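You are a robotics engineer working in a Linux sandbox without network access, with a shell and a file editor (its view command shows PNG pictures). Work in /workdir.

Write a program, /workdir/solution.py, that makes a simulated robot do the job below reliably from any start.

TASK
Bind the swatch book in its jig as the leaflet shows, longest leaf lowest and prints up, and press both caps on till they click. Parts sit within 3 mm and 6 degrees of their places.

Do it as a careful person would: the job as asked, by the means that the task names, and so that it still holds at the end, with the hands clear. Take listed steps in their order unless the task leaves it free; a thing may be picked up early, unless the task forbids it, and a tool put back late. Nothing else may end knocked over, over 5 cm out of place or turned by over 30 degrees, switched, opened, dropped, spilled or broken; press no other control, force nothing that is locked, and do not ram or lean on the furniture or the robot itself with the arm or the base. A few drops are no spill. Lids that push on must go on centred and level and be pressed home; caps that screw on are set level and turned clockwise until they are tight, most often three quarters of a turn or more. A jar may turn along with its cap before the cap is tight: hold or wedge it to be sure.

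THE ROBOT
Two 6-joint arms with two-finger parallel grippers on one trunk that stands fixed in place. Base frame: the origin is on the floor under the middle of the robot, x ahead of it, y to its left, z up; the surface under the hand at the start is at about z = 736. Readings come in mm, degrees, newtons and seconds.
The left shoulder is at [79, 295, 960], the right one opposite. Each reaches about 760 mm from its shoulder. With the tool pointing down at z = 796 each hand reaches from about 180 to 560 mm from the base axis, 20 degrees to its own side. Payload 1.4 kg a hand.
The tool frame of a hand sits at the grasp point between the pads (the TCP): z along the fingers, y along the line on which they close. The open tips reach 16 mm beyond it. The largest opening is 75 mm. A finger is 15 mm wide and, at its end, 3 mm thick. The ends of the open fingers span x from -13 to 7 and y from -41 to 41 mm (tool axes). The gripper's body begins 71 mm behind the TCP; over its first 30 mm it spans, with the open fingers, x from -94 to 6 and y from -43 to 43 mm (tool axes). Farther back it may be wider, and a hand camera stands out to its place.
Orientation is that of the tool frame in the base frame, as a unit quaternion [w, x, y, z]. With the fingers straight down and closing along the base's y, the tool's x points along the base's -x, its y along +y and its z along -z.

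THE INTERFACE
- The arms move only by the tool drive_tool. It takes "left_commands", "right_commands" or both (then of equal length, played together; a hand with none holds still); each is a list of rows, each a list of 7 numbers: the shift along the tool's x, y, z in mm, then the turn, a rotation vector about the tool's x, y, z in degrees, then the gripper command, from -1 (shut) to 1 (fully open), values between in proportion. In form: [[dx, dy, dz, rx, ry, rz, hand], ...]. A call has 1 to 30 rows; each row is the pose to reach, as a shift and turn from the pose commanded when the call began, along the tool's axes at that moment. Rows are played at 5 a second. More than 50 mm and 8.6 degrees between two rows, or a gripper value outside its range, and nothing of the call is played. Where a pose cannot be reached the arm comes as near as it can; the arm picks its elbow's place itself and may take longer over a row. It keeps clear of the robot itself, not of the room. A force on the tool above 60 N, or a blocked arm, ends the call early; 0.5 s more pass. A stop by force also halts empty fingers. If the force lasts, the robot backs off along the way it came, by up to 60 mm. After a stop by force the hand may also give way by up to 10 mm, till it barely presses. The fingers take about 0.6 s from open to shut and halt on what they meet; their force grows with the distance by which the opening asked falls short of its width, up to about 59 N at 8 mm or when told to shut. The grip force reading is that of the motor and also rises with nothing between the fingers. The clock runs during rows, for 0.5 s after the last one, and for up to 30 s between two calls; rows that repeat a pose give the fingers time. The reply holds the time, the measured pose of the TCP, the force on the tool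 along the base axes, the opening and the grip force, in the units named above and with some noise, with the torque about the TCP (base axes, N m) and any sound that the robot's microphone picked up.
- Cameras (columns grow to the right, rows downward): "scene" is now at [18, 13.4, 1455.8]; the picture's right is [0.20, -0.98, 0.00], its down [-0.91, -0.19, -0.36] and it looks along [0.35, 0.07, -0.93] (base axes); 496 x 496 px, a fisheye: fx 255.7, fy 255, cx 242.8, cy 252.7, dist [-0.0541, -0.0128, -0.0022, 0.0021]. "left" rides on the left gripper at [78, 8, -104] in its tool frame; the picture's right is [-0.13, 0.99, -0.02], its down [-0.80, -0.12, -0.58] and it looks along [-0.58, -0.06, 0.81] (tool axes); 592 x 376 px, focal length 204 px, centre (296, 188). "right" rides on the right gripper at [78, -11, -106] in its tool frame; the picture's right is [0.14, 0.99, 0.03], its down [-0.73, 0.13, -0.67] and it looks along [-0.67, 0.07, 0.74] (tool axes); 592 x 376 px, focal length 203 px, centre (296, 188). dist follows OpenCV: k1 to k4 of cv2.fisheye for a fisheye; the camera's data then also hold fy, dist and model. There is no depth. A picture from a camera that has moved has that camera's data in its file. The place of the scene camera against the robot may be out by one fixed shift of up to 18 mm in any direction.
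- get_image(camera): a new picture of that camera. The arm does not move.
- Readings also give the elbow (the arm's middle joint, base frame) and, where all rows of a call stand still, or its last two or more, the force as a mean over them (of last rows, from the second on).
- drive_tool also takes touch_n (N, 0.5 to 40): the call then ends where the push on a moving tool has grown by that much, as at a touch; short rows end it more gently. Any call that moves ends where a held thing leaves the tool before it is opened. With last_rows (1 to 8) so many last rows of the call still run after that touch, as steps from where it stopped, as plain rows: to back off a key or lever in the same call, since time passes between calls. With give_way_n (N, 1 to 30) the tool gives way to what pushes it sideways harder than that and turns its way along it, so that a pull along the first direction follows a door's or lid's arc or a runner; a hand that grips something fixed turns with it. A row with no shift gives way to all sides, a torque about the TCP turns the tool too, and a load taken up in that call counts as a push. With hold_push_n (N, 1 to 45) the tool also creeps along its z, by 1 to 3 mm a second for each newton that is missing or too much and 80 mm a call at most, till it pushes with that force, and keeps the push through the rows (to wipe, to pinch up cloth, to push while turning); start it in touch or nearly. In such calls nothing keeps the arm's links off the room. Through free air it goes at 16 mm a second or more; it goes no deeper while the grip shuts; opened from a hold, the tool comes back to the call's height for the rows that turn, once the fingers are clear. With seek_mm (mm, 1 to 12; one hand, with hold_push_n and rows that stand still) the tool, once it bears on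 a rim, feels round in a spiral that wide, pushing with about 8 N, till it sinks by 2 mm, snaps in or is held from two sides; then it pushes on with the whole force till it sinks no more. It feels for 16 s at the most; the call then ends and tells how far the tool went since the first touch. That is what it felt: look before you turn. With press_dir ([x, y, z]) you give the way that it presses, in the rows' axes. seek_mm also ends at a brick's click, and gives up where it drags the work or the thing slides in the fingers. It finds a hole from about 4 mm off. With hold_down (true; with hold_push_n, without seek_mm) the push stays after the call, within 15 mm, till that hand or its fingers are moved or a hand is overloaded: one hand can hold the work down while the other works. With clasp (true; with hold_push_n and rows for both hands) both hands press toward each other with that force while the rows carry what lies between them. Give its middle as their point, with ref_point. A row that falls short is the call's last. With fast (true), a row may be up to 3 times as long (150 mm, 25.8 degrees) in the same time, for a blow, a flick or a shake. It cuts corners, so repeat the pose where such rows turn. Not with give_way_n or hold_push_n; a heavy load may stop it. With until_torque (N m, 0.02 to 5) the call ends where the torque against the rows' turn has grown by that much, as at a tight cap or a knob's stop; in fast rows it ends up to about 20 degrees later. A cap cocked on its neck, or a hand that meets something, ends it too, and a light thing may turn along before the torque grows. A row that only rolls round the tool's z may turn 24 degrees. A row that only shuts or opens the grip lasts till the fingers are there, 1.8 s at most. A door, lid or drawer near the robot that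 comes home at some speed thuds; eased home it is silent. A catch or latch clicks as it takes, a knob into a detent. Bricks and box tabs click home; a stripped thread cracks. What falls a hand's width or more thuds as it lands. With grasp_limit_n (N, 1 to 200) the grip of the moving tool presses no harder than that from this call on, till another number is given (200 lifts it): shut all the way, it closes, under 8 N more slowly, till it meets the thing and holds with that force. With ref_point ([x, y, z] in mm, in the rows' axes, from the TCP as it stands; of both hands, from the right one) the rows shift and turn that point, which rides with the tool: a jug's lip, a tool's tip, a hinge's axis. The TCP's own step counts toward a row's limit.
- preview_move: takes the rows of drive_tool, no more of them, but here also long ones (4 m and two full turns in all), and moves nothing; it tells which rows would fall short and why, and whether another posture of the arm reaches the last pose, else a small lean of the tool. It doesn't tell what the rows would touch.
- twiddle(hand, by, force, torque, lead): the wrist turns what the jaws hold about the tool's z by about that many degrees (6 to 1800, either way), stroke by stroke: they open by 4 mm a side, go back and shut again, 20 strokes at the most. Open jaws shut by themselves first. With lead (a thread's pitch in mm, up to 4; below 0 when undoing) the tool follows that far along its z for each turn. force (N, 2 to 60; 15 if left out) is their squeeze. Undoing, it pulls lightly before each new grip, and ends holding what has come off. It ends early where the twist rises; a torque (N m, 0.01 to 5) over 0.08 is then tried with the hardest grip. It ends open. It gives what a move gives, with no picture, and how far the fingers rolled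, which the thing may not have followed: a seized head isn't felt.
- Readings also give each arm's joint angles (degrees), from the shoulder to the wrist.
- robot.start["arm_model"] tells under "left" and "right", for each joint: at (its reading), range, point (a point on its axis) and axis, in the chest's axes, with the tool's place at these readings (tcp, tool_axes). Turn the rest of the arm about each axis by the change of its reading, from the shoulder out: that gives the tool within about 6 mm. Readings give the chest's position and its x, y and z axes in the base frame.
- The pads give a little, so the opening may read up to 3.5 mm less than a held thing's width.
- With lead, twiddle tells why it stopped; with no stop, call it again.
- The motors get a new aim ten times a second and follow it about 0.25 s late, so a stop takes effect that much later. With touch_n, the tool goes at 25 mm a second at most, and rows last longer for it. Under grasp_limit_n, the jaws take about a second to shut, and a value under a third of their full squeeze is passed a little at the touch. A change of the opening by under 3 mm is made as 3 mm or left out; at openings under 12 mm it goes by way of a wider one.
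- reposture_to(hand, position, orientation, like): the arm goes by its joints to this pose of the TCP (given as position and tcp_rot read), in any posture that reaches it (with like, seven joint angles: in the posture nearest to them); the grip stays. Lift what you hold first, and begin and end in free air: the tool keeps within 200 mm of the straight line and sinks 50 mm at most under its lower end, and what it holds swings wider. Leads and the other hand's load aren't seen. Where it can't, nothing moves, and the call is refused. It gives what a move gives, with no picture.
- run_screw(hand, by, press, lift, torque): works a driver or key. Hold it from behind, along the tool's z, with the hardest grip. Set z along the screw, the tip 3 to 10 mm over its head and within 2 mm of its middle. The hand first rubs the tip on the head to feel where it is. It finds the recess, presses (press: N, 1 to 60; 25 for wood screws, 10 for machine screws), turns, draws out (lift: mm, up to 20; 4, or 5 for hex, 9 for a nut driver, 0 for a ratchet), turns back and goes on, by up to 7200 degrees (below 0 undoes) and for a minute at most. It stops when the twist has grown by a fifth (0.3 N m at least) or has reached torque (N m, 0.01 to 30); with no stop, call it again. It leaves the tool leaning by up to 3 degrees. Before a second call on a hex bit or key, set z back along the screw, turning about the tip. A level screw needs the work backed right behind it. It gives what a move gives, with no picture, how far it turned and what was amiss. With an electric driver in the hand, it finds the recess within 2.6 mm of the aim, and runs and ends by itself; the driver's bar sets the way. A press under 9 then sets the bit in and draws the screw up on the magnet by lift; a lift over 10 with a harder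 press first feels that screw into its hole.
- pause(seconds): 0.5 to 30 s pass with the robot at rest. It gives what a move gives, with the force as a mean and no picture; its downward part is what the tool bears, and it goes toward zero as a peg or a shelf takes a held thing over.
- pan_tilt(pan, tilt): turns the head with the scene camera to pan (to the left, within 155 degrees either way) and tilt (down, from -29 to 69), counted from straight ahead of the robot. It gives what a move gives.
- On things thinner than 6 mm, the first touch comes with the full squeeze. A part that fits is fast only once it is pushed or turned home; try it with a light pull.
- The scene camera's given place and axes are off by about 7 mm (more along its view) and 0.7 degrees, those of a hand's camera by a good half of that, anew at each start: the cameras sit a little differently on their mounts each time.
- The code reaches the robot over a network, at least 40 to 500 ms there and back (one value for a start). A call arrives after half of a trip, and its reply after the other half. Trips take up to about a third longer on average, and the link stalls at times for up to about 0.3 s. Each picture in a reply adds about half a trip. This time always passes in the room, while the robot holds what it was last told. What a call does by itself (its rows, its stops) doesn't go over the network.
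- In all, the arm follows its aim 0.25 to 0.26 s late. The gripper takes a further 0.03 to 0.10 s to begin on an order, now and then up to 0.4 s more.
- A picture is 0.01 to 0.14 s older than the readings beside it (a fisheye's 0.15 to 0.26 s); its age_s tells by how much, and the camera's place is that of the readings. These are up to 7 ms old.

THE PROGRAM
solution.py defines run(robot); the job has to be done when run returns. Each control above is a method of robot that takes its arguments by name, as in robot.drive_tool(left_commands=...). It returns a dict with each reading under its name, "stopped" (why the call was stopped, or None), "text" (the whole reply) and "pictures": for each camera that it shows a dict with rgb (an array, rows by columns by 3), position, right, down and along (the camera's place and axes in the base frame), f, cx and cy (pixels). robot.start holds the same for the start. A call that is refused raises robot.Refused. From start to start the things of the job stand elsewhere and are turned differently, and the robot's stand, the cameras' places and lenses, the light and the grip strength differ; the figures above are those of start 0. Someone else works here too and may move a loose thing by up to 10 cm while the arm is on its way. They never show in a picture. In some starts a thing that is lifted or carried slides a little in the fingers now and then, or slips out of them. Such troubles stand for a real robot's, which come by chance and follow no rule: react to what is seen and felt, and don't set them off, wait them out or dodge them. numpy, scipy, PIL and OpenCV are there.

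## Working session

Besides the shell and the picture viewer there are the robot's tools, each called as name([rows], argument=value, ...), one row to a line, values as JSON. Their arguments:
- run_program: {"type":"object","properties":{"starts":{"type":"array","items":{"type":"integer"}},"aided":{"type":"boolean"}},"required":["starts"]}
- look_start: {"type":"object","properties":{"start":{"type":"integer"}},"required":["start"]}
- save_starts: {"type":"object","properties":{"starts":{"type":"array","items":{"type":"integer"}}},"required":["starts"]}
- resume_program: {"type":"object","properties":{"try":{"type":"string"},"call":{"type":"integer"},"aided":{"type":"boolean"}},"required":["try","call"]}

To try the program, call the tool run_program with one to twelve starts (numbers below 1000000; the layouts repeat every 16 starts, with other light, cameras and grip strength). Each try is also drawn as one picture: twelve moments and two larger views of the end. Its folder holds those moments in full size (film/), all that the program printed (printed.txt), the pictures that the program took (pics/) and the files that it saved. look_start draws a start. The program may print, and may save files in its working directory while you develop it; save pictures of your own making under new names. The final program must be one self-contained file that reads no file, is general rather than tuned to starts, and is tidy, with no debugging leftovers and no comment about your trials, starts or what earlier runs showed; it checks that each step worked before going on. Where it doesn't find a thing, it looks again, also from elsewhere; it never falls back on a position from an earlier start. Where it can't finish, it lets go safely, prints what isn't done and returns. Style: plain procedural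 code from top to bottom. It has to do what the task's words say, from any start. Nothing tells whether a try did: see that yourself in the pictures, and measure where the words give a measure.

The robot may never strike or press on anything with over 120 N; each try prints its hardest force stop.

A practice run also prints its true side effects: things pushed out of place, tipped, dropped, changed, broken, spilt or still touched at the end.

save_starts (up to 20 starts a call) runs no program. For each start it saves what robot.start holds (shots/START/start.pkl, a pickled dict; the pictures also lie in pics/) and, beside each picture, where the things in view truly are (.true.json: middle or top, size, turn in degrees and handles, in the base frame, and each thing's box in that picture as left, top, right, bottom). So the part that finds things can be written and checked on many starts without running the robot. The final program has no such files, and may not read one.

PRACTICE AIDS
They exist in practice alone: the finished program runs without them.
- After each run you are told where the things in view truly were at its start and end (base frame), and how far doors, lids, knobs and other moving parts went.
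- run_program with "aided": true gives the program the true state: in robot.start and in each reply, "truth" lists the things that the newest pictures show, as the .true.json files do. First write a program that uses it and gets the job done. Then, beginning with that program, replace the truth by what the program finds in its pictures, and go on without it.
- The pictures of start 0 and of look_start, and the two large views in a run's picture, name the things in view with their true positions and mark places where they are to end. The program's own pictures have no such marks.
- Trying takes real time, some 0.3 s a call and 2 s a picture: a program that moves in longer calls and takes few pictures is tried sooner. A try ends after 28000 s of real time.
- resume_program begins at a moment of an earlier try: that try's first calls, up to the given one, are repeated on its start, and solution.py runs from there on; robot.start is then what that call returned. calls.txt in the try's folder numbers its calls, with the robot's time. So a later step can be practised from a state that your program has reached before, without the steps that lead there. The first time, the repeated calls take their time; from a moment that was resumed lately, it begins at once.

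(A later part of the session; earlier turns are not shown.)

```bash
cd /workdir; cat dev/things.py dev/leaves.py dev/dbg.py
```

```text
# ---------------------------------------------------------------- what the things look like

# The leaves in binding order: length, colour of the print. A leaf's frame lies on its upper face midway between the
# holes, x toward the head. These are the measures at size 1; the size of the set is measured against the jig.
LEAVES = {"floral leaf": (215, "purple"), "striped leaf": (180, "teal"), "spotted leaf": (145, "red"),
          "zigzag leaf": (110, "yellow"), "title cover": (75, None)}
HEAD, HALF, THICK, HOLE_Y, HOLE_R = 13.0, 27.0, 3.9, 14.0, 3.5
PAIR = np.array([(0, HOLE_Y, 0), (0, -HOLE_Y, 0)])


def leaf_boxes(name, size):
    length, colour = LEAVES[name]
    tail = HEAD - length
    holes = [("ink", -3, 3, y - 3, y + 3, 0.12) for y in (-HOLE_Y, HOLE_Y)]
    if colour:
        boxes = [(colour, tail, -HEAD, -HALF, HALF, 1.2), (colour, tail, HEAD, HALF + 1, HALF + 10, -0.4),
                 (colour, tail, HEAD, -HALF - 10, -HALF - 1, -0.4), (colour, tail - 10, tail, -HALF, HALF, -0.2),
                 (colour, -HEAD, HEAD, -HALF, HALF, -0.2), ("pale", -HEAD, HEAD, -HALF, HALF, 0.1)]
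    else:
        boxes = [("pale", tail, HEAD, -HALF, HALF, 0.4), ("coloured", tail + 6, HEAD - 4, 4 - HALF, HALF - 4, -1),
                 ("pale", tail, HEAD, HALF + 1, HALF + 9, -0.2), ("pale", tail, HEAD, -HALF - 9, -HALF - 1, -0.2),
                 ("lilac", tail - 1, tail + 4, -HALF, HALF, 0.5), ("lilac", tail - 14, tail - 4, -HALF, HALF, -0.5),
                 ("lilac", tail + 6, -19, -14, -6, 0.6), ("lilac", tail + 6, HEAD, -3, HALF, -1),
                 ("ink", tail + 6, -19, -13, -7, 0.3), ("ink", tail + 6, -19, 2, 7, 0.2),
                 ("ink", tail + 8, -8, 11, 23, -0.4), ("ink", -11, 10, -8, 8, -0.3)]
    return [(kind, *(size * v for v in box), weight) for kind, *box, weight in boxes + holes]


def hole_strokes(size):
    return size * np.concatenate([strokes(ring(0, y, 0, HOLE_R)[::-1], trim=0) for y in (HOLE_Y, -HOLE_Y)])


def leaf_strokes(name, size):
    """The edges on a leaf's upper face; the rims of the holes come last."""
    length, colour = LEAVES[name]
    line = -HEAD if colour else HEAD - length + 2.7
    lines = [oblong(HEAD - length, HEAD, HALF), [(line, HALF, 0), (line, -HALF, 0)]]
    return np.concatenate([size * strokes(corners, 10) for corners in lines] + [hole_strokes(size)])


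def fit_pose(view, T, edges, spread, image, reaches, start=None, **options):
    """Refine a thing's pose in the camera's frame. T is what is expected, give or take spread (mm and degrees)."""
    step = np.eye(4) if start is None else inv(T) @ start
    x, found = fit(view, lambda x: put(T @ pose(x[:3], x[3:]), edges), np.array(spread, float), image, reaches,
                   np.r_[step[:3, 3], turn_of(step)], **options)
    return T @ pose(x[:3], x[3:]), found


def share(found, least=10):
    return np.nansum(found) / max(least, np.isfinite(found).sum())


def onto_spots(view, T, image, centres, radii, reach, step=1.0):
    """T (camera's frame) slid in its plane to where round spots are darker than all about them, and by how much."""
    shifts = np.array([(x, y, 0) for x, y in itertools.product(*[np.arange(-r, r + step / 2, step) for r in reach])])
    depths = []
    for centre in centres:
        points = np.vstack([ring(*centre, radii[0], 5)] + [ring(*centre, radius) for radius in radii[1:]])
        uv = pixels(view, put(T, shifts[:, None] + points))
        values = np.where(sample(view["clear"], uv, cv2.INTER_NEAREST), sample(image, uv), np.nan)
        depths.append(np.fmax(np.sort(values[:, 6:], 1)[:, 1:4].mean(1) - values[:, :5].mean(1), 0))
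    score = np.min(depths, 0) + 0.3 * np.max(depths, 0) - 0.002 * np.linalg.norm(shifts, axis=1)
    return T @ pose(shifts[score.argmax()]), score.max()


def fit_leaf(view, name, size, guess, reach, tilts=(0,)):
    """Pose of a leaf in the camera's frame, and how well (0 to 1) its outline, holes and print fit."""
    grey, edges, holes = view["colour"].min(2), leaf_strokes(name, size), hole_strokes(size)
    smooth = cv2.GaussianBlur(grey, (0, 0), 1)
    guess = onto_spots(view, guess, smooth, size * PAIR, (2.2, 6.5, 9), (reach, min(reach, 9)))[0]
    fits = []
    for roll, pitch in itertools.product(tilts, tilts):
        T = guess @ pose(turn=(roll, pitch, 0))
        if reach:
            T = fit_pose(view, T, holes, (3, 3, 6, 0.1, 0.1, 3), grey, (4, 2), contrast=0.08)[0]
        T, found = fit_pose(view, T, edges, (3, 3, 5, 1, 1, 2), view["colour"], (4, 2.5, 1.5), contrast=0.08)
        fits.append((T, 0.6 * share(found[:-24], 15) + 0.4 * share(found[-24:], 24) - np.hypot(roll, pitch) / 400))
        if fits[-1][1] > 0.92:
            break
    T, quality = max(fits, key=lambda fit: fit[1])
    view["print"] = box_score(view, leaf_boxes(name, size), T)  #D
    return T, min(quality, 0.3 + box_score(view, leaf_boxes(name, size), T))


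def leaf_near(view, name, size, guess):
    """Like fit_leaf, searching no farther from the guess than it has to."""
    seen, quality = None, -9
    for reach, tilts, enough in (0, (0,), 0.85), (10, (0,), 0.7), (16, (0, 7, -7, 15, -15), 0):
        other, better = fit_leaf(view, name, size, guess, reach, tilts)
        if better > quality + 0.06:
            seen, quality = other, better
        if quality > enough:
            break
    view["leaf"] = name, seen, size  #D
    view["q"] = quality  #D
    return seen, quality


def spot_leaf(view, name, size, near, radius):
    """Pose (base frame) and fit of a leaf whose middle lies within radius of a place, as a hand's camera sees it."""
    x, y, z = near
    T = match(view, leaf_boxes(name, size), z, (x - radius, x + radius), (y - radius, y + radius),
              range(0, 360, 4), 2.0)[0][1]
    length, colour = LEAVES[name]
    about = pose((-size * (length if colour else length - 2 * HEAD), 0, 0), (0, 0, 180))
    seen, quality = None, -9
    for tilts in (0,), (0, 7, -7, 15, -15, 25, -25):
        if quality < 0.88:
            fits = [fit_leaf(view, name, size, inv(view["pose"]) @ guess, 16, tilts) for guess in (T, T @ about)]
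            if max(fit[1] for fit in fits) > quality + 0.06:
                seen, quality = max(fits, key=lambda fit: fit[1])
    return view["pose"] @ seen, quality


# The jig's frame lies in the middle of its board's upper face, x toward the posts.
BOARD_X, BOARD_Y, BOARD_THICK, SCREW = 133.4, 45.5, 6.0, (126.5, 29.85, 0.5)
END = np.array([(BOARD_X, SCREW[1], 0), (BOARD_X, -SCREW[1], 0)])
JIG_BOXES = [("dark", -105, 105, -27, 27, 1), ("dark", -138, 138, -46, 46, -0.7), ("wood", -138, 138, 33, 46, 0.5),
             ("wood", -138, 138, -46, -33, 0.5), ("wood", 122, 138, -46, 46, 0.25), ("wood", -138, -122, -46, 46, 0.25)]


def fit_jig(view, guess, spread, reaches):
    """Pose of the jig in the camera's frame, from its board's outline and screws, and how well it fits."""
    edges, wood = rim(guess, strokes(oblong(-BOARD_X, BOARD_X, BOARD_Y), 8, 3), BOARD_THICK), soft(view, "wood")
    T = fit_pose(view, guess, edges, spread, wood, reaches)[0]
    screws = [screw for screw in oblong(-SCREW[0], *SCREW)[:4] if put(T, screw)[2] < 260]
    if screws:
        T = onto_spots(view, T, wood, screws, (2, 5.6), (reaches[0], 1))[0]
    edges = np.concatenate([edges] + [strokes(ring(*screw, 4), trim=0) for screw in screws])
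    T, found = fit_pose(view, guess, edges, spread, view["colour"], (3, 2, 1.5), T)
    return T, share(found, 20)


def shows_end(view, jig):
    """Whether a picture holds each of the screws beyond the posts, which fix the jig's place along its length."""
    return pixels(view, put(jig, END))[:, 1] > 4


# The back cover: half its length and width, its thickness; its posts' place from its middle , height and radius.
COVER_X, COVER_Y, COVER_THICK, POST_X, POST_TOP, POST_R = 112.5, 30.0, 5.0, 96.0, 34.0, 2.75
RECESS, FENCE = 1.016, 4.0  # a cover above this size lies on top of the jig's fences


def fit_cover(view):
    """Pose of the back cover in the jig's frame, and its size."""
    edges = strokes(oblong(-COVER_X, COVER_X, COVER_Y), 10, 3)
    x, found = fit(view, lambda x: put(view["jig"] @ pose((x[0], x[1], 6), (0, 0, x[2])), (1 + x[3]) * edges),
                   np.array([8, 8, 4, 0.05]), soft(view, "dark"), (14, 8, 4, 3, 2))
    return pose((x[0], x[1], 0), (0, 0, x[2])), 1 + x[3], share(found)


def fit_tips(view, size, guess, reach, height, which):
    """Pose (camera's frame) of the point midway between the posts' tips, and how well they show.

    On the dark cover the shiny tips stand out; over paper, which lies that height below them, the darker shanks."""
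    grey, centres = cv2.GaussianBlur(view["colour"].min(2), (0, 0), 0.6), size * PAIR[list(which)]
    edges = np.concatenate([strokes(ring(*centre, 1.5), trim=0) for centre in centres])
    spread = 1, 1, 0.01, 0.01, 0.01, 0.01
    if height:
        T, depth = onto_spots(view, guess, grey, centres - UP * height / 2, (2, 7.5, 9), (reach, reach), 0.5)
        shanks = np.concatenate([centre + drum(T @ pose(centre), (1.5, POST_R * size, 3.2 * size), (0, -2.5, -height))
                                 for centre in centres])
        T = fit_pose(view, T, shanks, spread, -grey, (3, 2))[0]
        T, found = fit_pose(view, T, np.concatenate([edges, shanks[:, ::-1]]), spread, grey, (1.5, 1.5), contrast=0.06)
    else:
        T, depth = onto_spots(view, guess, -grey, centres, (0.7, 2.4), (reach, reach), 0.3)
        T, found = fit_pose(view, T, edges, spread, grey, (1.5, 1.5), contrast=0.06)
    return T, share(found) * (depth > 0.08)


# A cap's frame lies in the middle of its mouth, z toward its domed top.
CAP_R, CAP_SIDE, CAP_TOP = 8.0, 12.0, 14.0
CAP_BOXES = [("purple", -7, 7, -7, 7, 1.3), ("purple", -24, 24, -24, 24, -2)]


def drum(T, radii, heights):
    """The silhouette of a round thing that stands at T in the camera's frame."""
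    points = np.concatenate([ring(0, 0, z, radius, 16)[1:] for radius, z in zip(radii, heights)])
    seen = put(T, points)
    hull = cv2.convexHull((seen[:, :2] / seen[:, 2:]).astype(np.float32), returnPoints=False)[:, 0]
    return strokes(points[[*hull, hull[0]]], 4, 0)


def fit_cap(view, size, guess, spread, reaches):
    purple = soft(view, "purple")
    shape = [size * CAP_R] * 2, (0, size * CAP_SIDE)
    T = fit_pose(view, guess, drum(guess, *shape), spread, purple, reaches)[0]
    T, found = fit_pose(view, guess, drum(T, *shape), spread, view["colour"], (2, 1.5), T)
    return T, share(found) * sample(purple, pixels(view, put(T, [[(0, 0, size * CAP_SIDE)]])))[0, 0]


def spot_cap(view, size, near, radius):
    """Pose (base frame) and fit of a cap within radius of a place on the table, or on something that lies there."""
    (x, y, z), fits = near, []
    for height in 0, 12, 24, 36:
        T = match(view, CAP_BOXES, z + height + 8, (x - radius, x + radius), (y - radius, y + radius), [0], 1.5)[0][1]
        seen, quality = fit_cap(view, size, inv(view["pose"]) @ T @ pose((0, 0, -8)), (9, 9, 5, 0.5, 0.5, 0.01), (6, 3))
        fits.append((view["pose"] @ seen, quality - 0.1 * (height > 0)))
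    return max(fits, key=lambda fit: fit[1])


def leaflet_outline(view, table, heading):
    """The part of the table's plane that the leaflet hides, found by its two small pictures of the bound book."""
    x, y = np.meshgrid(np.arange(350, 950, 3.0), np.arange(-500, 500, 3.0))
    uv, _ = plane_pixels(view, x, y, table)
    near = [cv2.dilate(cv2.blur(sample(likeness(view, kind), uv), (3, 3)), np.ones((13, 13))) for kind in ("red", "teal")]
    near = np.min(near, 0)
    points = np.dstack([x, y])[near > max(0.1, near.max() / 3)]
    if not len(points):
        return None
    spread, axes = np.linalg.eigh(np.cov(points.T, bias=True))
    if spread[1] > 30**2:
        heading = np.degrees(np.arctan2(*axes[::-1, 1])) % 180
    corners = strokes([(-160, 50, 0), (345, 50, 0), (450, -500, 0), (-240, -500, 0), (-160, 50, 0)], 50, 0)[:, 0]
    return put(pose((*(points.min(0) + points.max(0)) / 2, table), (0, 0, heading)), corners)
# ---------------------------------------------------------------- the leaves

BITE = 0.7  # how far the fingertips are to reach below a leaf
RAIL = 27.0  # a rest's rails lie this far from the middle of a leaf on it


def middle_of(job, name):
    return np.array([job["size"] * (HEAD - LEAVES[name][0] / 2), 0, 0])


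def seat(job, name):
    """Where a leaf belongs, in the jig's frame."""
    return raised(job["book"], job["size"] * (COVER_THICK + THICK * (1 + list(LEAVES).index(name))))


def leaf_guesses(job, name, last):
    if last is not None:
        yield last
    found = match(survey(job), leaf_boxes(name, job["size"]), job["table"] + 18, (170, 780), (-580, 580),
                  range(0, 360, 4), count=5)
    say('scene', name, [(round(float(score), 2), T[:2, 3].round()) for score, T in found])  #D
    yield from (T for score, T in found if score > 0.6 * found[0][0])


def find_leaf(job, name, last):
    for guess in leaf_guesses(job, name, last):
        middle = put(guess, middle_of(job, name))
        arm = nearest_arm(job, middle)
        for height in 100, 60:
            go(job, arm, lookout(arm, middle, heading_of(guess), height, 30 + middle_of(job, name)[0]))
            place, quality = spot_leaf(look(job, arm), name, job["size"], middle, 60)
            say('found', name, quality, six(place))  #D
            if quality > 0.7:
                return place
    raise Setback("not found")


def leaf_grips(job, name):
    """(cost, tool pose in the leaf's frame, whether the camera then looks down through the holes), cheapest first."""
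    middle, grips = -middle_of(job, name)[0], []
    stations = [(back, 0) for back in (20, 30, 40, 50, middle) if back < 2 * middle]
    stations += [(middle, roll) for roll in (4, -4, 8, -8, 12, -12)]
    for (back, roll), turn, pitch in itertools.product(stations, (0, 180), range(-30, 31, 5)):
        depth = BITE + job["size"] * (THICK + HALF * np.sin(np.radians(abs(roll))))
        cost = abs(back - 40) / 10 + abs(pitch - 9) / 5 + 2 * abs(roll) + turn / 30
        grips.append((cost, tool_at((-back, 0, -depth), turn, pitch, roll), turn == roll == 0 <= pitch + 10 and back <= 50))
    return cheapest(grips)


def blindness(job, arm, hover, grip):
    """The cost of not seeing the far corners of the jig past a leaf that hovers at this pose in the jig's frame."""
    camera = grip @ arm["mount"]
    rays = put(inv(hover), END) - camera[:3, 3]
    crossings = camera[:3, 3] - rays * camera[2, 3] / rays[:, 2:]
    past_leaf = (abs(crossings[:, :2]) > job["size"] * np.array([HEAD, HALF]) + 6).any(1)
    return 2 * sum(~(past_leaf & shows_end(arm["lens"], inv(hover @ camera) @ pose((4, 0, 0))))) ** 2


def binding_grips(job, name):
    """(cost, arm, grip, tilt of the leaf about its length) with which the leaf can be brought over the posts."""
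    ways = []
    for arm, (cost, grip, sees_holes) in itertools.product(job["arms"], leaf_grips(job, name)):
        choices = []
        for tilt in range(-10, 11, 2):
            hover = tips(job) @ pose((0, 0, HOVER + THICK), (tilt, 0, 0))
            if sees_holes and reaches(arm, job["jig"] @ seat(job, name) @ pose(turn=(tilt, 0, 0)) @ grip, 3.5):
                extra = abs(tilt) / 1.5 + strain(arm, job["jig"] @ hover @ grip) + blindness(job, arm, hover, grip)
                choices.append((cost + extra, arm, grip, tilt))
        ways += cheapest(choices)[:1]
    return cheapest(ways)


def hindrance(job, arm, name, place, grip):
    """Extra cost of a grip: on the table a pitched finger gets little hold, and on a rest the rails are in its way."""
    cost = shunned(job, place @ grip) + strain(arm, place @ grip) / 2
    if place[2, 3] < job["table"] + 13:
        return cost + 0.6 * heel(grip) ** 2
    from_middle = abs(put(grip, TIP_CORNERS.mean(0)) - middle_of(job, name))[0]
    return cost + 3 * (abs(from_middle - RAIL * job["size"]) < 15)


def plan_leaf(job, name, place):
    """(arm, grip, tilt, spot): the leaf goes onto the posts with that tilt, or else to a spot for a new grip."""
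    binding = binding_grips(job, name)
    ways = cheapest((cost + hindrance(job, arm, name, place, grip), arm, grip, tilt, None)
                    for cost, arm, grip, tilt in binding if works_at(arm, place @ grip))
    ways = first(1, (way for way in ways if unhindered(way[1], place @ way[2])))
    if binding and (not ways or ways[0][0] > binding[0][0] + 7):
        picks = cheapest((cost + hindrance(job, arm, name, place, grip), arm, grip) for arm in job["arms"]
                         for cost, grip, _ in leaf_grips(job, name) if works_at(arm, place @ grip))
        picks = first(40, (pick for pick in picks if unhindered(pick[1], place @ pick[2])))
        outline = job["size"] * oblong(HEAD - LEAVES[name][0], HEAD, HALF, -THICK)
        relays = []
        for extra, spot in bare_spots(job, outline, range(-45, 46, 15)):
            onward = first(1, (way for way in binding if reaches(way[1], spot @ way[2], 7)))
            fitting = first(1, (pick for pick in picks if onward and works_at(pick[1], spot @ pick[2])))
            relays += [(4 + extra + pick[0] + way[0], spot, pick, way) for pick in fitting for way in onward]
        ways += first(1, ((cost, *pick[1:], 0, spot) for cost, spot, pick, way in cheapest(relays)
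                          if unhindered(pick[1], spot @ pick[2]) and unhindered(way[1], spot @ way[2])))
    if not ways:
        raise Setback("out of reach")
    return cheapest(ways)[0][1:]


def see_leaf(job, view, name, guess):
    seen, quality = leaf_near(view, name, job["size"], inv(view["pose"]) @ guess)
    if quality < 0.6:
        say('leaf quality', quality)  #D
        raise Setback("not where it was expected")
    return view["pose"] @ seen


def take_leaf(job, arm, name, place, grip):
    """Pick a leaf up by its long edges. Distances in pictures go by the set's size, so the first grip just gauges it."""
    def see(T):
        return see_leaf(job, look(job, arm), name, T @ inv(grip)) @ grip

    job["tried"].append(place @ grip)
    grip_to(arm, 2 * HALF * job["size"] + 14)
    go(job, arm, raised(place @ grip, 45))
    T = see(place @ grip)
    say('take', arm['hand'], six(grip), LOG[-1]['q'], six(T @ inv(grip)))  #D
    if not job["widths"]:
        close_in(arm, raised(T, -2), lambda T: raised(see(raised(T, 2)), -2), 2.3, BITE + heel(grip) + 5)
        set_size(job, pinch(arm, 2 * HALF * job["size"], 25) / (2 * HALF))
        let_go(arm, 15)
        T = see(T)
    close_in(arm, T, see, 1.5, BITE + heel(grip))
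    job["widths"].append(pinch(arm, 2 * HALF * job["size"], 25))
    set_size(job, np.median(job["widths"]) / (2 * HALF))
    lift(arm, inv(grip))
    see_held_leaf(job, arm, name)
    say('held', six(grip @ arm['held']))  #D


def see_held_leaf(job, arm, name):
    """A view in which the held leaf is measured anew and then masked out."""
    view = look(job, arm)
    place = see_leaf(job, view, name, tool(arm) @ arm["held"])
    arm["held"] = inv(tool(arm)) @ place
    outline = job["size"] * oblong(HEAD - LEAVES[name][0], HEAD, HALF, -THICK / 2)
    hide(view["clear"], pixels(view, put(inv(view["pose"]) @ place, outline)), 4)
    return view


def thread_leaf(job, arm, name, tilt):
    """Lower the held leaf over the posts, square it, and let go of it with the fingers just clear of the stack."""
    def see(_):
        see_jig(job, arm, see_held_leaf(job, arm, name))
        T = arm["jig"] @ goal @ inv(arm["held"])
        say(' down', above(arm, T))  #D
        return raised(T, above(arm, T))

    lead_on(job, arm, pose((0, 0, THICK + abs(tilt) / 8 - 0.5), (tilt, 0, 0)), lambda: see_held_leaf(job, arm, name))
    below = max(0, -put(inv(arm["held"]), TIP_CORNERS)[:, 2].min() - THICK)
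    height = min(seat(job, name)[2, 3] + 2.5 + below + abs(tilt) / 2, tips(job)[2, 3] - 3)
    goal = pose((*job["home"][:2], height), (0, 0, job["home"][2])) @ pose(turn=(tilt, 0, 0))
    move(arm, arm["jig"] @ goal @ inv(arm["held"]))
    take_aim(arm, None, see, 1.2, 2)
    let_go(arm)


def is_bound(job, name):
    """Whether the leaf lies flat on the stack with its holes round the posts."""
    for view in views_of_posts(job):
        seen, quality = leaf_near(view, name, job["size"], view["jig"] @ seat(job, name))
        off = inv(view["jig"] @ seat(job, name)) @ seen
        say('bound', name, quality, six(off), job["size"])  #D
        if quality > 0.6 and norm(off[:2, 3]) < 13 and off[2, 3] < 7 and norm(turn_of(off)) < 5:
            job["leaves"] += 1
            shift_book(job, *(inv(view["jig"]) @ seen)[:2, 3])
            see_tips(job, view, 3)
            return True
    return False


def bind_leaf(job, name):
    place, job["tried"] = None, []
    for _ in range(8):
        try:
            place = find_leaf(job, name, free_hands(job, place))
            if norm((place - job["jig"] @ seat(job, name))[:2, 3]) < 10 and is_bound(job, name):
                return
            arm, grip, tilt, spot = plan_leaf(job, name, place)
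            take_leaf(job, arm, name, place, grip)
            if spot is not None:
                put_down(job, arm, spot)
                place = spot
                continue
            thread_leaf(job, arm, name, tilt)
            place = job["jig"] @ seat(job, name)
            if is_bound(job, name):
                return
        except Setback as setback:
            say('SETBACK', setback)  #D
            print(f"{name}: {setback}")
    raise Setback(f"the {name} could not be bound")
import pickle
np.set_printoptions(precision=2, suppress=True, linewidth=170)
LOG=[]; TAPS=[]; TRUTH={}; SPY=[]
def say(*a):
    t=' '.join('%.3g'%x if isinstance(x,(float,np.floating)) and abs(x)<100 else str(np.round(x,1) if isinstance(x,(float,np.floating)) else x) for x in a); print('#%d'%SPY[0].n,t)
    if LOG: LOG[-1].setdefault('said',[]).append(t)
def six(D): return np.r_[D[:3,3],turn_of(D)].round(1)
class Spy:
    def __init__(s,robot): s.r=robot; s.start=robot.start; s.Refused=robot.Refused; s.n=0; s.note(robot.start); SPY.append(s)
    def note(s,r):
        for t in r.get('truth',[]): TRUTH[t['name'].replace(' swatch','') if t['name']!='post cap' else ('cap',*t['centre'][:2])]=t
    def __getattr__(s,k):
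        def f(**kw):
            r=getattr(s.r,k)(**kw); s.n+=1; s.note(r); s.last=r
            ex=[l for l in r['text'].split('\n') if not l.startswith(('time','left_','right_','chest','head pan','left joints allow','right joints allow','stops so far'))]
            if ex and (k not in('get_image','preview_move') or 'heard' in r['text']): say('REPLY',ex)
            return r
        return f
def shrink(v):
    return {k:(cv2.imencode('.png',x)[1] if k=='rgb' and x.ndim==3 else x) for k,x in v.items() if k not in('colour','clear','wood')}
def keep(v):
    LOG.append(v)
    if len(LOG)>20: LOG[-20]=shrink(LOG[-20])
_look=look; _survey=survey; JOB=[]
def look(job,arm):
    v=_look(job,arm); v.update(hand=arm['hand'],mount=arm['mount'],width=arm['width'],table=job['table'],n=SPY[0].n,truth=SPY[0].last.get('truth')); keep(v); return v
def survey(job):
    JOB[:]=[job]; v=_survey(job); v.update(hand='scene',table=job['table'],n=SPY[0].n,truth=SPY[0].last.get('truth')); keep(v); return v
CKPT={}
def checkpoint(job,key):
    j={k:v for k,v in job.items() if k!='robot'}; j['arms']=[{k:({x:y for x,y in v.items() if x!='rgb'} if k=='lens' else v) for k,v in a.items() if k!='robot'} for a in job['arms']]
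    CKPT[key]=pickle.dumps(j); say('CHECKPOINT',key)
_run=run
def run(robot):
    try: _run(Spy(robot))
    except Exception:
        import traceback; print(traceback.format_exc()[-900:])
    finally:
        job={k:v for k,v in JOB[0].items() if k not in('robot','scene')}; job['arms']=[{k:v for k,v in a.items() if k!='robot'} for a in job['arms']]
        log=[shrink(v) for v in LOG]
        pickle.dump(dict(log=log,truth=TRUTH,job=job,ckpt=CKPT,taps=TAPS),open('log.pkl','wb')); print(' '*3000)

def inspect(job):
    point = put(job["jig"] @ tips(job), (-120, 0, 0)); arm = nearest_arm(job, point); grip_to(arm, OPEN)
    go(job, arm, lookout(arm, point, heading_of(job["jig"]), 45)); arm["jig"] = job["jig"]
    see_jig(job, arm, look(job, arm)); say('inspect')
    next(views_of_posts(job)); say('inspect posts')
```

```bash
cd /workdir; cat dev/kin.py dev/vis.py; cat dev/lay.py dev/score.py dev/show.py dev/ed.py p.sh
```

```text
import itertools
import re

import cv2
import numpy as np
from scipy.optimize import least_squares
from scipy.spatial.transform import Rotation

HANDS = ("left", "right")
SIDE = {"left": 1, "right": -1}
UP = np.array([0.0, 0.0, 1.0])

# ---------------------------------------------------------------- poses (4 x 4, mm, degrees)


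def pose(shift=(0, 0, 0), turn=(0, 0, 0)):
    T = np.eye(4)
    T[:3, :3] = cv2.Rodrigues(np.radians(np.array(turn, float)))[0]
    T[:3, 3] = shift
    return T


def inv(T):
    return np.linalg.inv(T)


def put(T, points):
    return np.asarray(points, float) @ T[:3, :3].T + T[:3, 3]


def turn_of(T):
    return np.degrees(Rotation.from_matrix(T[:3, :3]).as_rotvec())


def heading_of(T):
    return np.degrees(np.arctan2(T[1, 0], T[0, 0]))


def levelled(T):
    return pose(T[:3, 3], (0, 0, heading_of(T)))


def norm(v):
    return float(np.linalg.norm(v))


# ---------------------------------------------------------------- the arms' geometry


def arm_links(model, chest):
    point, axis = np.array(model["point"]), np.array(model["axis"])
    wrist = point[5] + axis[5] * (axis[5] @ (point[4] - point[5]))
    fore = point[4] - point[3]
    return {
        "base": np.array([*point[0, :2], point[1, 2]]) + chest,
        "offset": norm((point[1] - point[0])[:2]),
        "upper": norm(point[3] - point[1]),
        "fore": norm(fore),
        "bend": model["at"][1] + model["at"][3] - np.degrees(np.arccos(fore[2] / norm(fore))),
        "wrist": norm(wrist - point[4]),
        "tool": np.array(model["tool_axes"]) @ (model["tcp"] - wrist),
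    }


def forward(arm, q):
    T = pose(arm["base"], (0, 0, q[0])) @ pose((arm["offset"], 0, 0), (0, q[1], 0))
    T = T @ pose((0, 0, arm["upper"]), (0, q[2] - arm["bend"], 0))
    T = T @ pose((0, 0, arm["fore"]), (0, q[3] + arm["bend"], 0))
    T = T @ pose((0, 0, arm["wrist"]), (q[4], 0, 0)) @ pose(turn=(0, 0, q[5]))
    return T @ pose(arm["tool"])


def slopes(arm, q, carried=np.eye(4)):
    """How a pose that the tool carries shifts and turns (rows) for a degree of each joint (columns)."""
    T, *moved = (forward(arm, q + step) @ carried for step in [0, *np.eye(6) / 100])
    return 100 * np.column_stack([np.r_[(M - T)[:3, 3], turn_of(M @ inv(T))] for M in moved])


def joints_for(arm, T, error=0):
    """Joint readings for a tool pose, and how far (about degrees) it lies inside the arm's limits."""
    w = T[:3, 3] - T[:3, :3] @ arm["tool"] - arm["base"]
    swing = np.degrees(np.arctan2(w[1], w[0]))
    M = pose(turn=(0, 0, -swing)) @ T
    pitch = np.arctan2(M[0, 2], M[2, 2]) % (2 * np.pi)
    lean, roll = np.degrees([np.arcsin(np.clip(-M[1, 2], -1, 1)), np.arctan2(M[1, 0], M[1, 1])])
    out = np.hypot(w[0], w[1]) - arm["offset"] - arm["wrist"] * np.sin(pitch)
    up = w[2] - arm["wrist"] * np.cos(pitch)
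    a, b, span = arm["upper"], arm["fore"], np.hypot(out, up)
    elbow = np.arccos(np.clip((span**2 - a * a - b * b) / (2 * a * b), -1, 1))
    lift = np.arctan2(out, up) - np.arctan2(b * np.sin(elbow), a + b * np.cos(elbow))
    lift, elbow = np.degrees(lift), np.degrees(elbow) + arm["bend"]
    q = np.array([swing, lift, elbow, np.degrees(pitch) - lift - elbow, lean, roll]) - error
    room = min((a + b - span) / 3, (out - 110) / 3, 153 - q[2], 88 - abs(q[3]), 88 - abs(q[4]), 118 - abs(q[5]))
    return q, room
# ---------------------------------------------------------------- pictures

OPEN = 75.0
# Outline of a finger in the tool frame, y counted from its pad: the outer edge down to the tip, then the inner one.
FINGER = np.array([(6, 22.5, -50), (5.75, 7.35, -13.47), (5.52, 2.6, 13.86), (5.52, 0, 13.86), (-6.73, -0.39, 12.54),
                   (-44.8, 1.72, -30)])


def camera_pose(picture):
    T = pose(picture["position"])
    T[:3, :3] = Rotation.from_matrix(np.column_stack([picture[k] for k in ("right", "down", "along")])).as_matrix()
    return T


def pixels(view, points):
    """Where points of the camera's frame lie in its picture."""
    if "dist" in view:
        r = np.hypot(points[..., 0], points[..., 1]) + 1e-9
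        t = np.arctan2(r, points[..., 2])
        gain = t * (1 + sum(k * t ** (2 * i + 2) for i, k in enumerate(view["dist"]))) / r
    else:
        gain = 1 / np.maximum(points[..., 2], 1)
    centre = np.array([view["cx"], view["cy"]]) - 0.5
    return points[..., :2] * gain[..., None] * [view["f"], view.get("fy", view["f"])] + centre


def sample(image, uv, how=cv2.INTER_CUBIC):
    uv = np.clip(uv, -9, 999).astype(np.float32)
    return cv2.remap(image, uv[..., 0], uv[..., 1], how)


def ramp(value, zero, one):
    return np.clip((value - zero) / (one - zero), 0, 1)


def hide(mask, uv, margin=2):
    corners = [np.round(uv).astype(np.int32)]
    cv2.fillPoly(mask, corners, 0)
    cv2.polylines(mask, corners, True, 0, 2 * margin)


def beside_gripper(view, mount, width):
    """1 where a hand's camera sees past its own gripper."""
    mask = np.ones(view["rgb"].shape[:2], np.float32)
    finger = np.vstack([[(6, 25, -66), (6, 25, -54)], FINGER, [(-85, 2, -75)]]) + [0, width / 2, 0]
    body = [(6, -75, -62), (6, 75, -62), (6, 75, -105), (6, -75, -105)]
    for outline in (finger, finger * [1, -1, 1], body):
        hide(mask, pixels(view, put(inv(mount), outline)))
    return mask


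def plane_pixels(view, x, y, z):
    """Pixels of points of the base frame, and which of them the view shows."""
    points = put(inv(view["pose"]), np.dstack([x, y, z + 0 * x]))
    uv = pixels(view, points)
    return uv, sample(view["clear"], uv, cv2.INTER_NEAREST) * (points[..., 2] > 30)


def table_colour(view, table):
    uv, seen = plane_pixels(view, *np.meshgrid(np.arange(240, 700, 6.0), np.arange(-600, 600, 6.0)), table)
    rgb = sample(cv2.blur(view["rgb"], (3, 3)), uv)[seen > 0] + 1.0
    if len(rgb) < 200:
        rgb = view["rgb"][view["clear"] > 0] + 1.0
    pale = rgb.min(1) / rgb.max(1)
    rgb = rgb[pale >= min(0.62, np.median(pale))]
    return np.median(rgb[rgb.sum(1) >= 0.6 * np.percentile(rgb.sum(1), 90)], 0)


def likeness(view, kind):
    """How much (0 to 1) each pixel has this kind of colour."""
    hue, sat, val = cv2.split(cv2.cvtColor(cv2.GaussianBlur(view["colour"], (0, 0), 0.6), cv2.COLOR_RGB2HSV))
    if kind in HUES:
        middle, spread, least_sat, least_val = HUES[kind]
        off = abs((hue - middle + 180) % 360 - 180)
        return (ramp(off, spread + 4, spread - 4) * ramp(sat, 0.7 * least_sat, 1.3 * least_sat)
                * ramp(val, 0.8 * least_val, 1.2 * least_val))
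    if kind == "dark":
        return ramp(val, 0.62, 0.48) * ramp(sat * val, 0.17, 0.1)
    if kind == "pale":
        return ramp(val, 0.55, 0.75) * ramp(sat, 0.25, 0.15)
    if kind == "coloured":
        return 1 - likeness(view, "pale")
    grey = view["colour"].min(2)
    if kind == "clutter":
        edges = cv2.morphologyEx(cv2.GaussianBlur(grey, (0, 0), 1), cv2.MORPH_GRADIENT, np.ones((3, 3)))
        return np.maximum(ramp(edges, 0.08, 0.16), ramp(sat, 0.2, 0.3))
    patch = np.ones((5, 5) if "dist" in view else (15, 15))
    if kind == "lilac":
        blue = cv2.GaussianBlur(view["colour"][..., 2] - view["colour"][..., 1], (0, 0), 0.7)
        return ramp(cv2.morphologyEx(np.maximum(blue, -0.03), cv2.MORPH_TOPHAT, patch), 0.025, 0.1)
    paper = cv2.morphologyEx(cv2.blur(grey, (2, 2)), cv2.MORPH_CLOSE, patch)
    return ramp(grey / (paper + 0.01), 0.95, 0.7) * ramp(paper, 0.65, 0.85)


# Hue, its spread, least saturation and least brightness, with the table taken as white.
HUES = {"purple": (266, 27, 0.22, 0.25), "teal": (183, 24, 0.22, 0.3), "red": (354, 21, 0.4, 0.4),
        "yellow": (52, 18, 0.42, 0.75), "wood": (28, 24, 0.2, 0.25)}


def soft(view, kind):
    return cv2.GaussianBlur(likeness(view, kind), (0, 0), 1)


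def match(view, boxes, z, xs, ys, headings, step=2.5, count=1):
    """Best (score, pose) of a flat thing at height z. A box is: kind of colour, x from, x to, y from, y to, weight."""
    x, y = np.meshgrid(np.arange(xs[0] - 150, xs[1] + 150, step), np.arange(ys[0] - 150, ys[1] + 150, step))
    uv, seen = plane_pixels(view, x, y, z)
    maps = {kind: (sample(likeness(view, kind), uv, cv2.INTER_LINEAR) * seen + 0.3 * (1 - seen)).astype(np.float32)
            for kind in {box[0] for box in boxes}}
    middle = (min(box[1] for box in boxes) + max(box[2] for box in boxes)) / 2
    n = int(max(np.hypot(abs(box[i] - middle), box[k]) for box in boxes for i in (1, 2) for k in (3, 4)) / step) + 1
    grid = np.dstack([*np.meshgrid(*[np.arange(-n, n + 1) * step] * 2), np.zeros((2 * n + 1,) * 2)])
    best, turn = np.full(x.shape, -9.0), np.zeros(x.shape)
    for heading in headings:
        u, v, _ = put(pose((middle, 0, 0), (0, 0, -heading)), grid).transpose(2, 0, 1)
        kernels = dict.fromkeys(maps, 0)
        for kind, x0, x1, y0, y1, weight in boxes:
            inside = ramp(np.minimum(u - x0, x1 - u), -step / 2, step / 2)
            inside = inside * ramp(np.minimum(v - y0, y1 - v), -step / 2, step / 2)
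            kernels[kind] = kernels[kind] + weight * inside / inside.sum()
        score = sum(cv2.filter2D(maps[kind], -1, kernels[kind]) for kind in maps)
        turn[score > best] = heading
        best = np.maximum(best, score)
    best[(x < xs[0]) | (x > xs[1]) | (y < ys[0]) | (y > ys[1])] = -9
    best -= 1 - cv2.blur(seen.astype(np.float32), (n, n))
    found = []
    for _ in range(count):
        i = np.unravel_index(best.argmax(), best.shape)
        found.append((best[i], pose((x[i], y[i], z), (0, 0, turn[i])) @ pose((-middle, 0, 0))))
        best[np.hypot(x - x[i], y - y[i]) < 25] = -9
    return found


def box_score(view, boxes, T):
    """The score of match for one pose in the camera's frame."""
    maps, score = {kind: likeness(view, kind) for kind in {box[0] for box in boxes}}, 0
    for kind, x0, x1, y0, y1, weight in boxes:
        x, y = np.meshgrid(np.arange(x0 + 0.5, x1, 1.5), np.arange(y0 + 0.5, y1, 1.5))
        uv = pixels(view, put(T, np.dstack([x, y, 0 * x])))
        seen = sample(view["clear"], uv, cv2.INTER_NEAREST)
        score += weight * (sample(maps[kind], uv, cv2.INTER_LINEAR) * seen).sum() / (seen.sum() + 1)
    return score


def strokes(corners, length=6.0, trim=1.5):
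    """A line through the corners, cut into short strokes (n x 2 x 3)."""
    parts = []
    for a, b in zip(np.array(corners, float), np.array(corners[1:], float)):
        span = norm(b - a)
        points = a + (b - a) * np.linspace(trim, span - trim, max(1, round(span / length)) + 1)[:, None] / span
        parts.append(np.stack([points[:-1], points[1:]], 1))
    return np.concatenate(parts)


def oblong(x0, x1, half, z=0.0):
    return np.array([(x1, half, z), (x1, -half, z), (x0, -half, z), (x0, half, z), (x1, half, z)])


def ring(x, y, z, radius, count=12):
    t = np.linspace(2 * np.pi, 0, count + 1)
    return np.column_stack([x + radius * np.cos(t), y + radius * np.sin(t), z + 0 * t])


def find_edges(image, clear, ends, reach):
    """For strokes in a picture: the edge point near each, the stroke's outward normal, and the edge's contrast."""
    along = ends[:, 1] - ends[:, 0]
    normal = along[:, ::-1] * [1, -1] / (np.linalg.norm(along, axis=1)[:, None] + 1e-9)
    offsets = np.arange(-reach - 1, reach + 1.01, 0.25)
    line = ends[:, :1] + along[:, None] * np.linspace(0.07, 0.93, 7)[:, None]
    uv = (line[:, :, None] + normal[:, None, None] * offsets[:, None]).reshape(-1, len(offsets), 2)
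    profile = sample(image, uv).reshape(len(ends), 7, len(offsets), -1).mean(1)
    seen = sample(clear, uv, cv2.INTER_NEAREST).reshape(len(ends), 7, -1).min(1)
    fall = profile[:, :-6] - profile[:, 6:]
    fall = fall[..., 0] if image.ndim == 2 else np.linalg.norm(fall, axis=2)
    before, here, after, offsets = fall[:, :-2], fall[:, 1:-1], fall[:, 2:], offsets[4:-4]
    score = here * (here >= before) * (here > after) * seen[:, :-8] * seen[:, 8:] * (1 - 0.4 * (offsets / reach) ** 2)
    i = np.arange(len(ends)), score.argmax(1)
    shift = offsets[i[1]] + 0.125 * (before[i] - after[i]) / np.minimum(before[i] - 2 * here[i] + after[i], -1e-6)
    good = score[i] > 0
    return ends.mean(1) + normal * (shift * good)[:, None], normal, here[i] * good


def fit(view, outline, spread, image, reaches, start=None, clear=None, contrast=0.12):
    """Numbers x (near 0 by spread) that lay the strokes outline(x) on edges, and which strokes found theirs."""
    x = np.zeros(len(spread)) if start is None else start
    clear = view["clear"] if clear is None else clear
    for reach in reaches:
        point, normal, strength = find_edges(image, clear, pixels(view, outline(x)), reach)
        slack = 0.1 + 0.15 * reach
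        gaps, *nudged = [((pixels(view, outline(x + step)).mean(1) - point) * normal).sum(1)
                         for step in [0, *np.diag(spread) / 1000]]
        slope, step = (np.array(nudged) - gaps).T * 1000, np.zeros(len(x))
        for width in (6 * slack, 3 * slack, 1.5 * slack, 1.5 * slack):
            weight = ramp(strength, contrast / 2, 2 * contrast) / np.hypot(1, (gaps + slope @ step) / width) / slack
            pull = slope.T * weight**2
            step = -np.linalg.solve(pull @ slope + np.eye(len(x)), pull @ gaps + x / spread)
        x, gaps = x + step * spread, gaps + slope @ step
    seen = sample(clear, pixels(view, outline(x)), cv2.INTER_NEAREST).min(1) > 0
    return x, np.where(seen, (abs(gaps) < 2 * slack) & (strength > contrast), np.nan)


def rim(T, edges, depth):
    """The top edges of a slab at T in the camera's frame; where a side face shows, its lower edge instead."""
    along = edges[:, 1] - edges[:, 0]
    to_camera = inv(T)[:3, 3] - edges[:, 0]
    shows = along[:, 0] * to_camera[:, 1] > along[:, 1] * to_camera[:, 0]
    return edges - shows[:, None, None] * depth * UP


def fit_mount(views, mount):
    """Where a hand's camera truly sits on the tool, from the outline of the open fingers in its pictures."""
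    edges = np.concatenate([strokes(FINGER[:3], 8, 2), strokes(FINGER[2:4], 8, 0.4), strokes(FINGER[3:5], 4, 2),
                            strokes(FINGER[4:], 8, 3)]) + [0, OPEN / 2, 0]
    edges = np.concatenate([edges[:, ::-1], edges * [1, -1, 1]])
    darkness = -np.mean([view["colour"].mean(2) for view in views], 0)
    x, found = fit(views[0], lambda x: put(inv(pose(x[:3]) @ mount @ pose(turn=x[3:])), edges),
                   np.array([3, 2, 4, 0.3, 0.3, 0.3]), darkness, (14, 8, 4, 3, 2, 2), clear=np.ones_like(darkness))
    return pose(x[:3]) @ mount @ pose(turn=x[3:]), np.mean(found)
"layouts from the saved truth"
from off import *
import json,copy
SZ=[1.078,.949,1.011,.949,1.022,.994,.991,.934,.963,1.004,1.0,1.057,1.004,.987,1.06,1.071]
def things(n):
    out={}
    for f in glob.glob(f'/workdir/shots/{n}/pics/*.true.json'):
        d=json.load(open(f))
        for t in (d if isinstance(d,list) else d['things']): out[t['name'].replace(' swatch','') if t['name']!='post cap' else ('cap',*t['centre'][:2])]=t
    for r in glob.glob(f'/workdir/runs/00[78]_start{n}/log.pkl')[:1]:
        for k,t in pickle.load(open(r,'rb'))['truth'].items():
            k=t['name'].replace(' swatch','') if t['name']!='post cap' else ('cap',*t['centre'][:2]); out.setdefault(k,t)
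    return out
try: TH=pickle.load(open('/workdir/dev/layouts.pkl','rb'))
except OSError: TH=[things(n) for n in range(16)]; pickle.dump(TH,open('/workdir/dev/layouts.pkl','wb'))
def mkjob(n,cam=None):
    class R: start=pickle.load(open(f'/workdir/shots/{n if cam is None else cam}/start.pkl','rb'))
    c=TH[n]['back cover']; s=SZ[n]; table=TH[n]['long leaf rest']['foot_top_z'][0]
    job=dict(robot=R,arms=[new_arm(R,h) for h in HANDS],table=table,size=s,tried=[],leaves=0,bare=[0,1],widths=[])
    job['book']=pose((POST_X*s,0,0)) if n!=15 else pose((112,14,0),(0,0,2.4)); set_size(job,s)
    job['jig']=pose((*c['centre'][:2],table+6+job['book'][2,3]),(0,0,c['yaw']%180))@pose((POST_X*s,0,0))@inv(job['book']); return job
"score.py glob: end state by the logged truth"
import sys,re,os
from tools import *
for d in sorted(glob.glob('/workdir/runs/'+sys.argv[1]),key=lambda s:(s.split('_start')[0],int(s.split('start')[1]))):
    r=os.path.basename(d); txt=open(d+'/printed.txt').read()
    print(r,'L%d'%(int(r.split('start')[1])%16),'BOUND' if 'is bound' in txt else 'FAIL','CRASH'*('Traceback' in txt or 'Error' in txt),re.findall(r'#\d+',txt)[-1],'setbacks',[(a,b[:22]) for a,b in re.findall(r'#(\d+) SETBACK (?:stopped.*\): )?(.*)',txt)][:6],'pop'*txt.count('pop'),'dips',len(re.findall('entered[^\n]*\]\n',txt)),'picks %d/%d'%(txt.count(' high '),txt.count('width')),end=' ')
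    if not os.path.exists(d+'/log.pkl'): print('nolog'); continue
    D=load(r); first={}; last={}
    for e in D['log']:
        for t in e['truth'] or []: first.setdefault(t['name'],t); last[t['name']]=t
    if 'back cover' not in last: print(); continue
    c=last['back cover']; s=D['job'].get('size',1); a=np.radians(c['yaw']%180); R=np.array([[np.cos(a),np.sin(a)],[-np.sin(a),np.cos(a)]]); o=[]
    for k,L in ('floral swatch leaf',215),('striped swatch leaf',180),('spotted swatch leaf',145),('zigzag swatch leaf',110),('title cover',75):
        if k in last: x,y=R@np.subtract(last[k]['centre'],c['centre'])[:2]-[s*(96+13-L/2),0]; o.append('%.1f,%.1f,%d'%(x,y,(last[k]['yaw']-c['yaw']+180)%360-180))
    caps={tuple(t['centre'][:2]):t['foot_top_z'][1]-c['foot_top_z'][1] for e in D['log'][-2:] for t in e['truth'] if t['name']=='post cap'}
    print('\n    ',' '.join(o),'caps',list(caps.values()),'moved',{k[:5]:int(np.linalg.norm(np.subtract(last[k]['centre'],first[k]['centre']))) for k in last if k[:4] in('back','long','shor')})
from vt import *
import sys
D=load(sys.argv[1]); ims=[];lab=[]
for n in sys.argv[2:]:
    z=n.endswith('z'); n=n.rstrip('z')
    e=[e for e in D['log'] if e['n']<=int(n)][-1]; v=mkv(e); P=[np.zeros((1,3))]; c=None
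    if 'leaf' in v: P.append(put(v['leaf'][1],leaf_strokes(v['leaf'][0],v['leaf'][2])[::2,0])); c=v['leaf'][1][:3,3]
    if 'cap' in v: T,s=v['cap']; P.append(put(T,drum(T,[8*s]*2,(0,12*s))[:,0])); c=T[:3,3]
    if 'tips' in v: P.append(put(v['tips'][0],v['tips'][1]*PAIR)); c=v['tips'][0][:3,3]
    if 'jig' in v: P.append(put(v['jig'],np.r_[strokes(oblong(-BOARD_X,BOARD_X,BOARD_Y),10)[:,0],oblong(-SCREW[0],*SCREW)]))
    h,w=v['rgb'].shape[:2]
    ims.append(dots(v,np.concatenate(P),(*pixels(v,c),140,110),3) if z else dots(v,np.concatenate(P),(w/2,h/2,420,376),1)); lab.append(e['n'])
sheet(ims,min(len(ims),3 if len(ims)!=4 else 2),labels=lab)
def sub(f,a,b,new):
    s=open(f).read(); i=s.index(a); k=s.index(b,i+1) if b else len(s); open(f,'w').write(s[:i]+new+s[k:])
def rep(f,a,b):
    s=open(f).read(); assert a in s,a; open(f,'w').write(s.replace(a,b))
def fun(f,new):
    "replace the function of the same name"
    import re
    s=open(f).read(); new=new.strip('\n'); i=s.index(new[:new.index('(')+1]); m=re.search(r'\n\n\n(?=\S)',s[i:]); open(f,'w').write(s[:i]+new+(s[i+m.start():] if m else '\n'))
#!/bin/bash
# p.sh run [grep pattern]
for d in runs/$1; do echo "== $d"; grep -E "${2:-.}" $d/printed.txt | sed -E 's/ +/ /g; s/\[ /[/g; s/\. / /g; s/\.\]/]/g; s/ \]/]/g' | grep -v '^ $' | cut -c1-${3:-170}; done
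```

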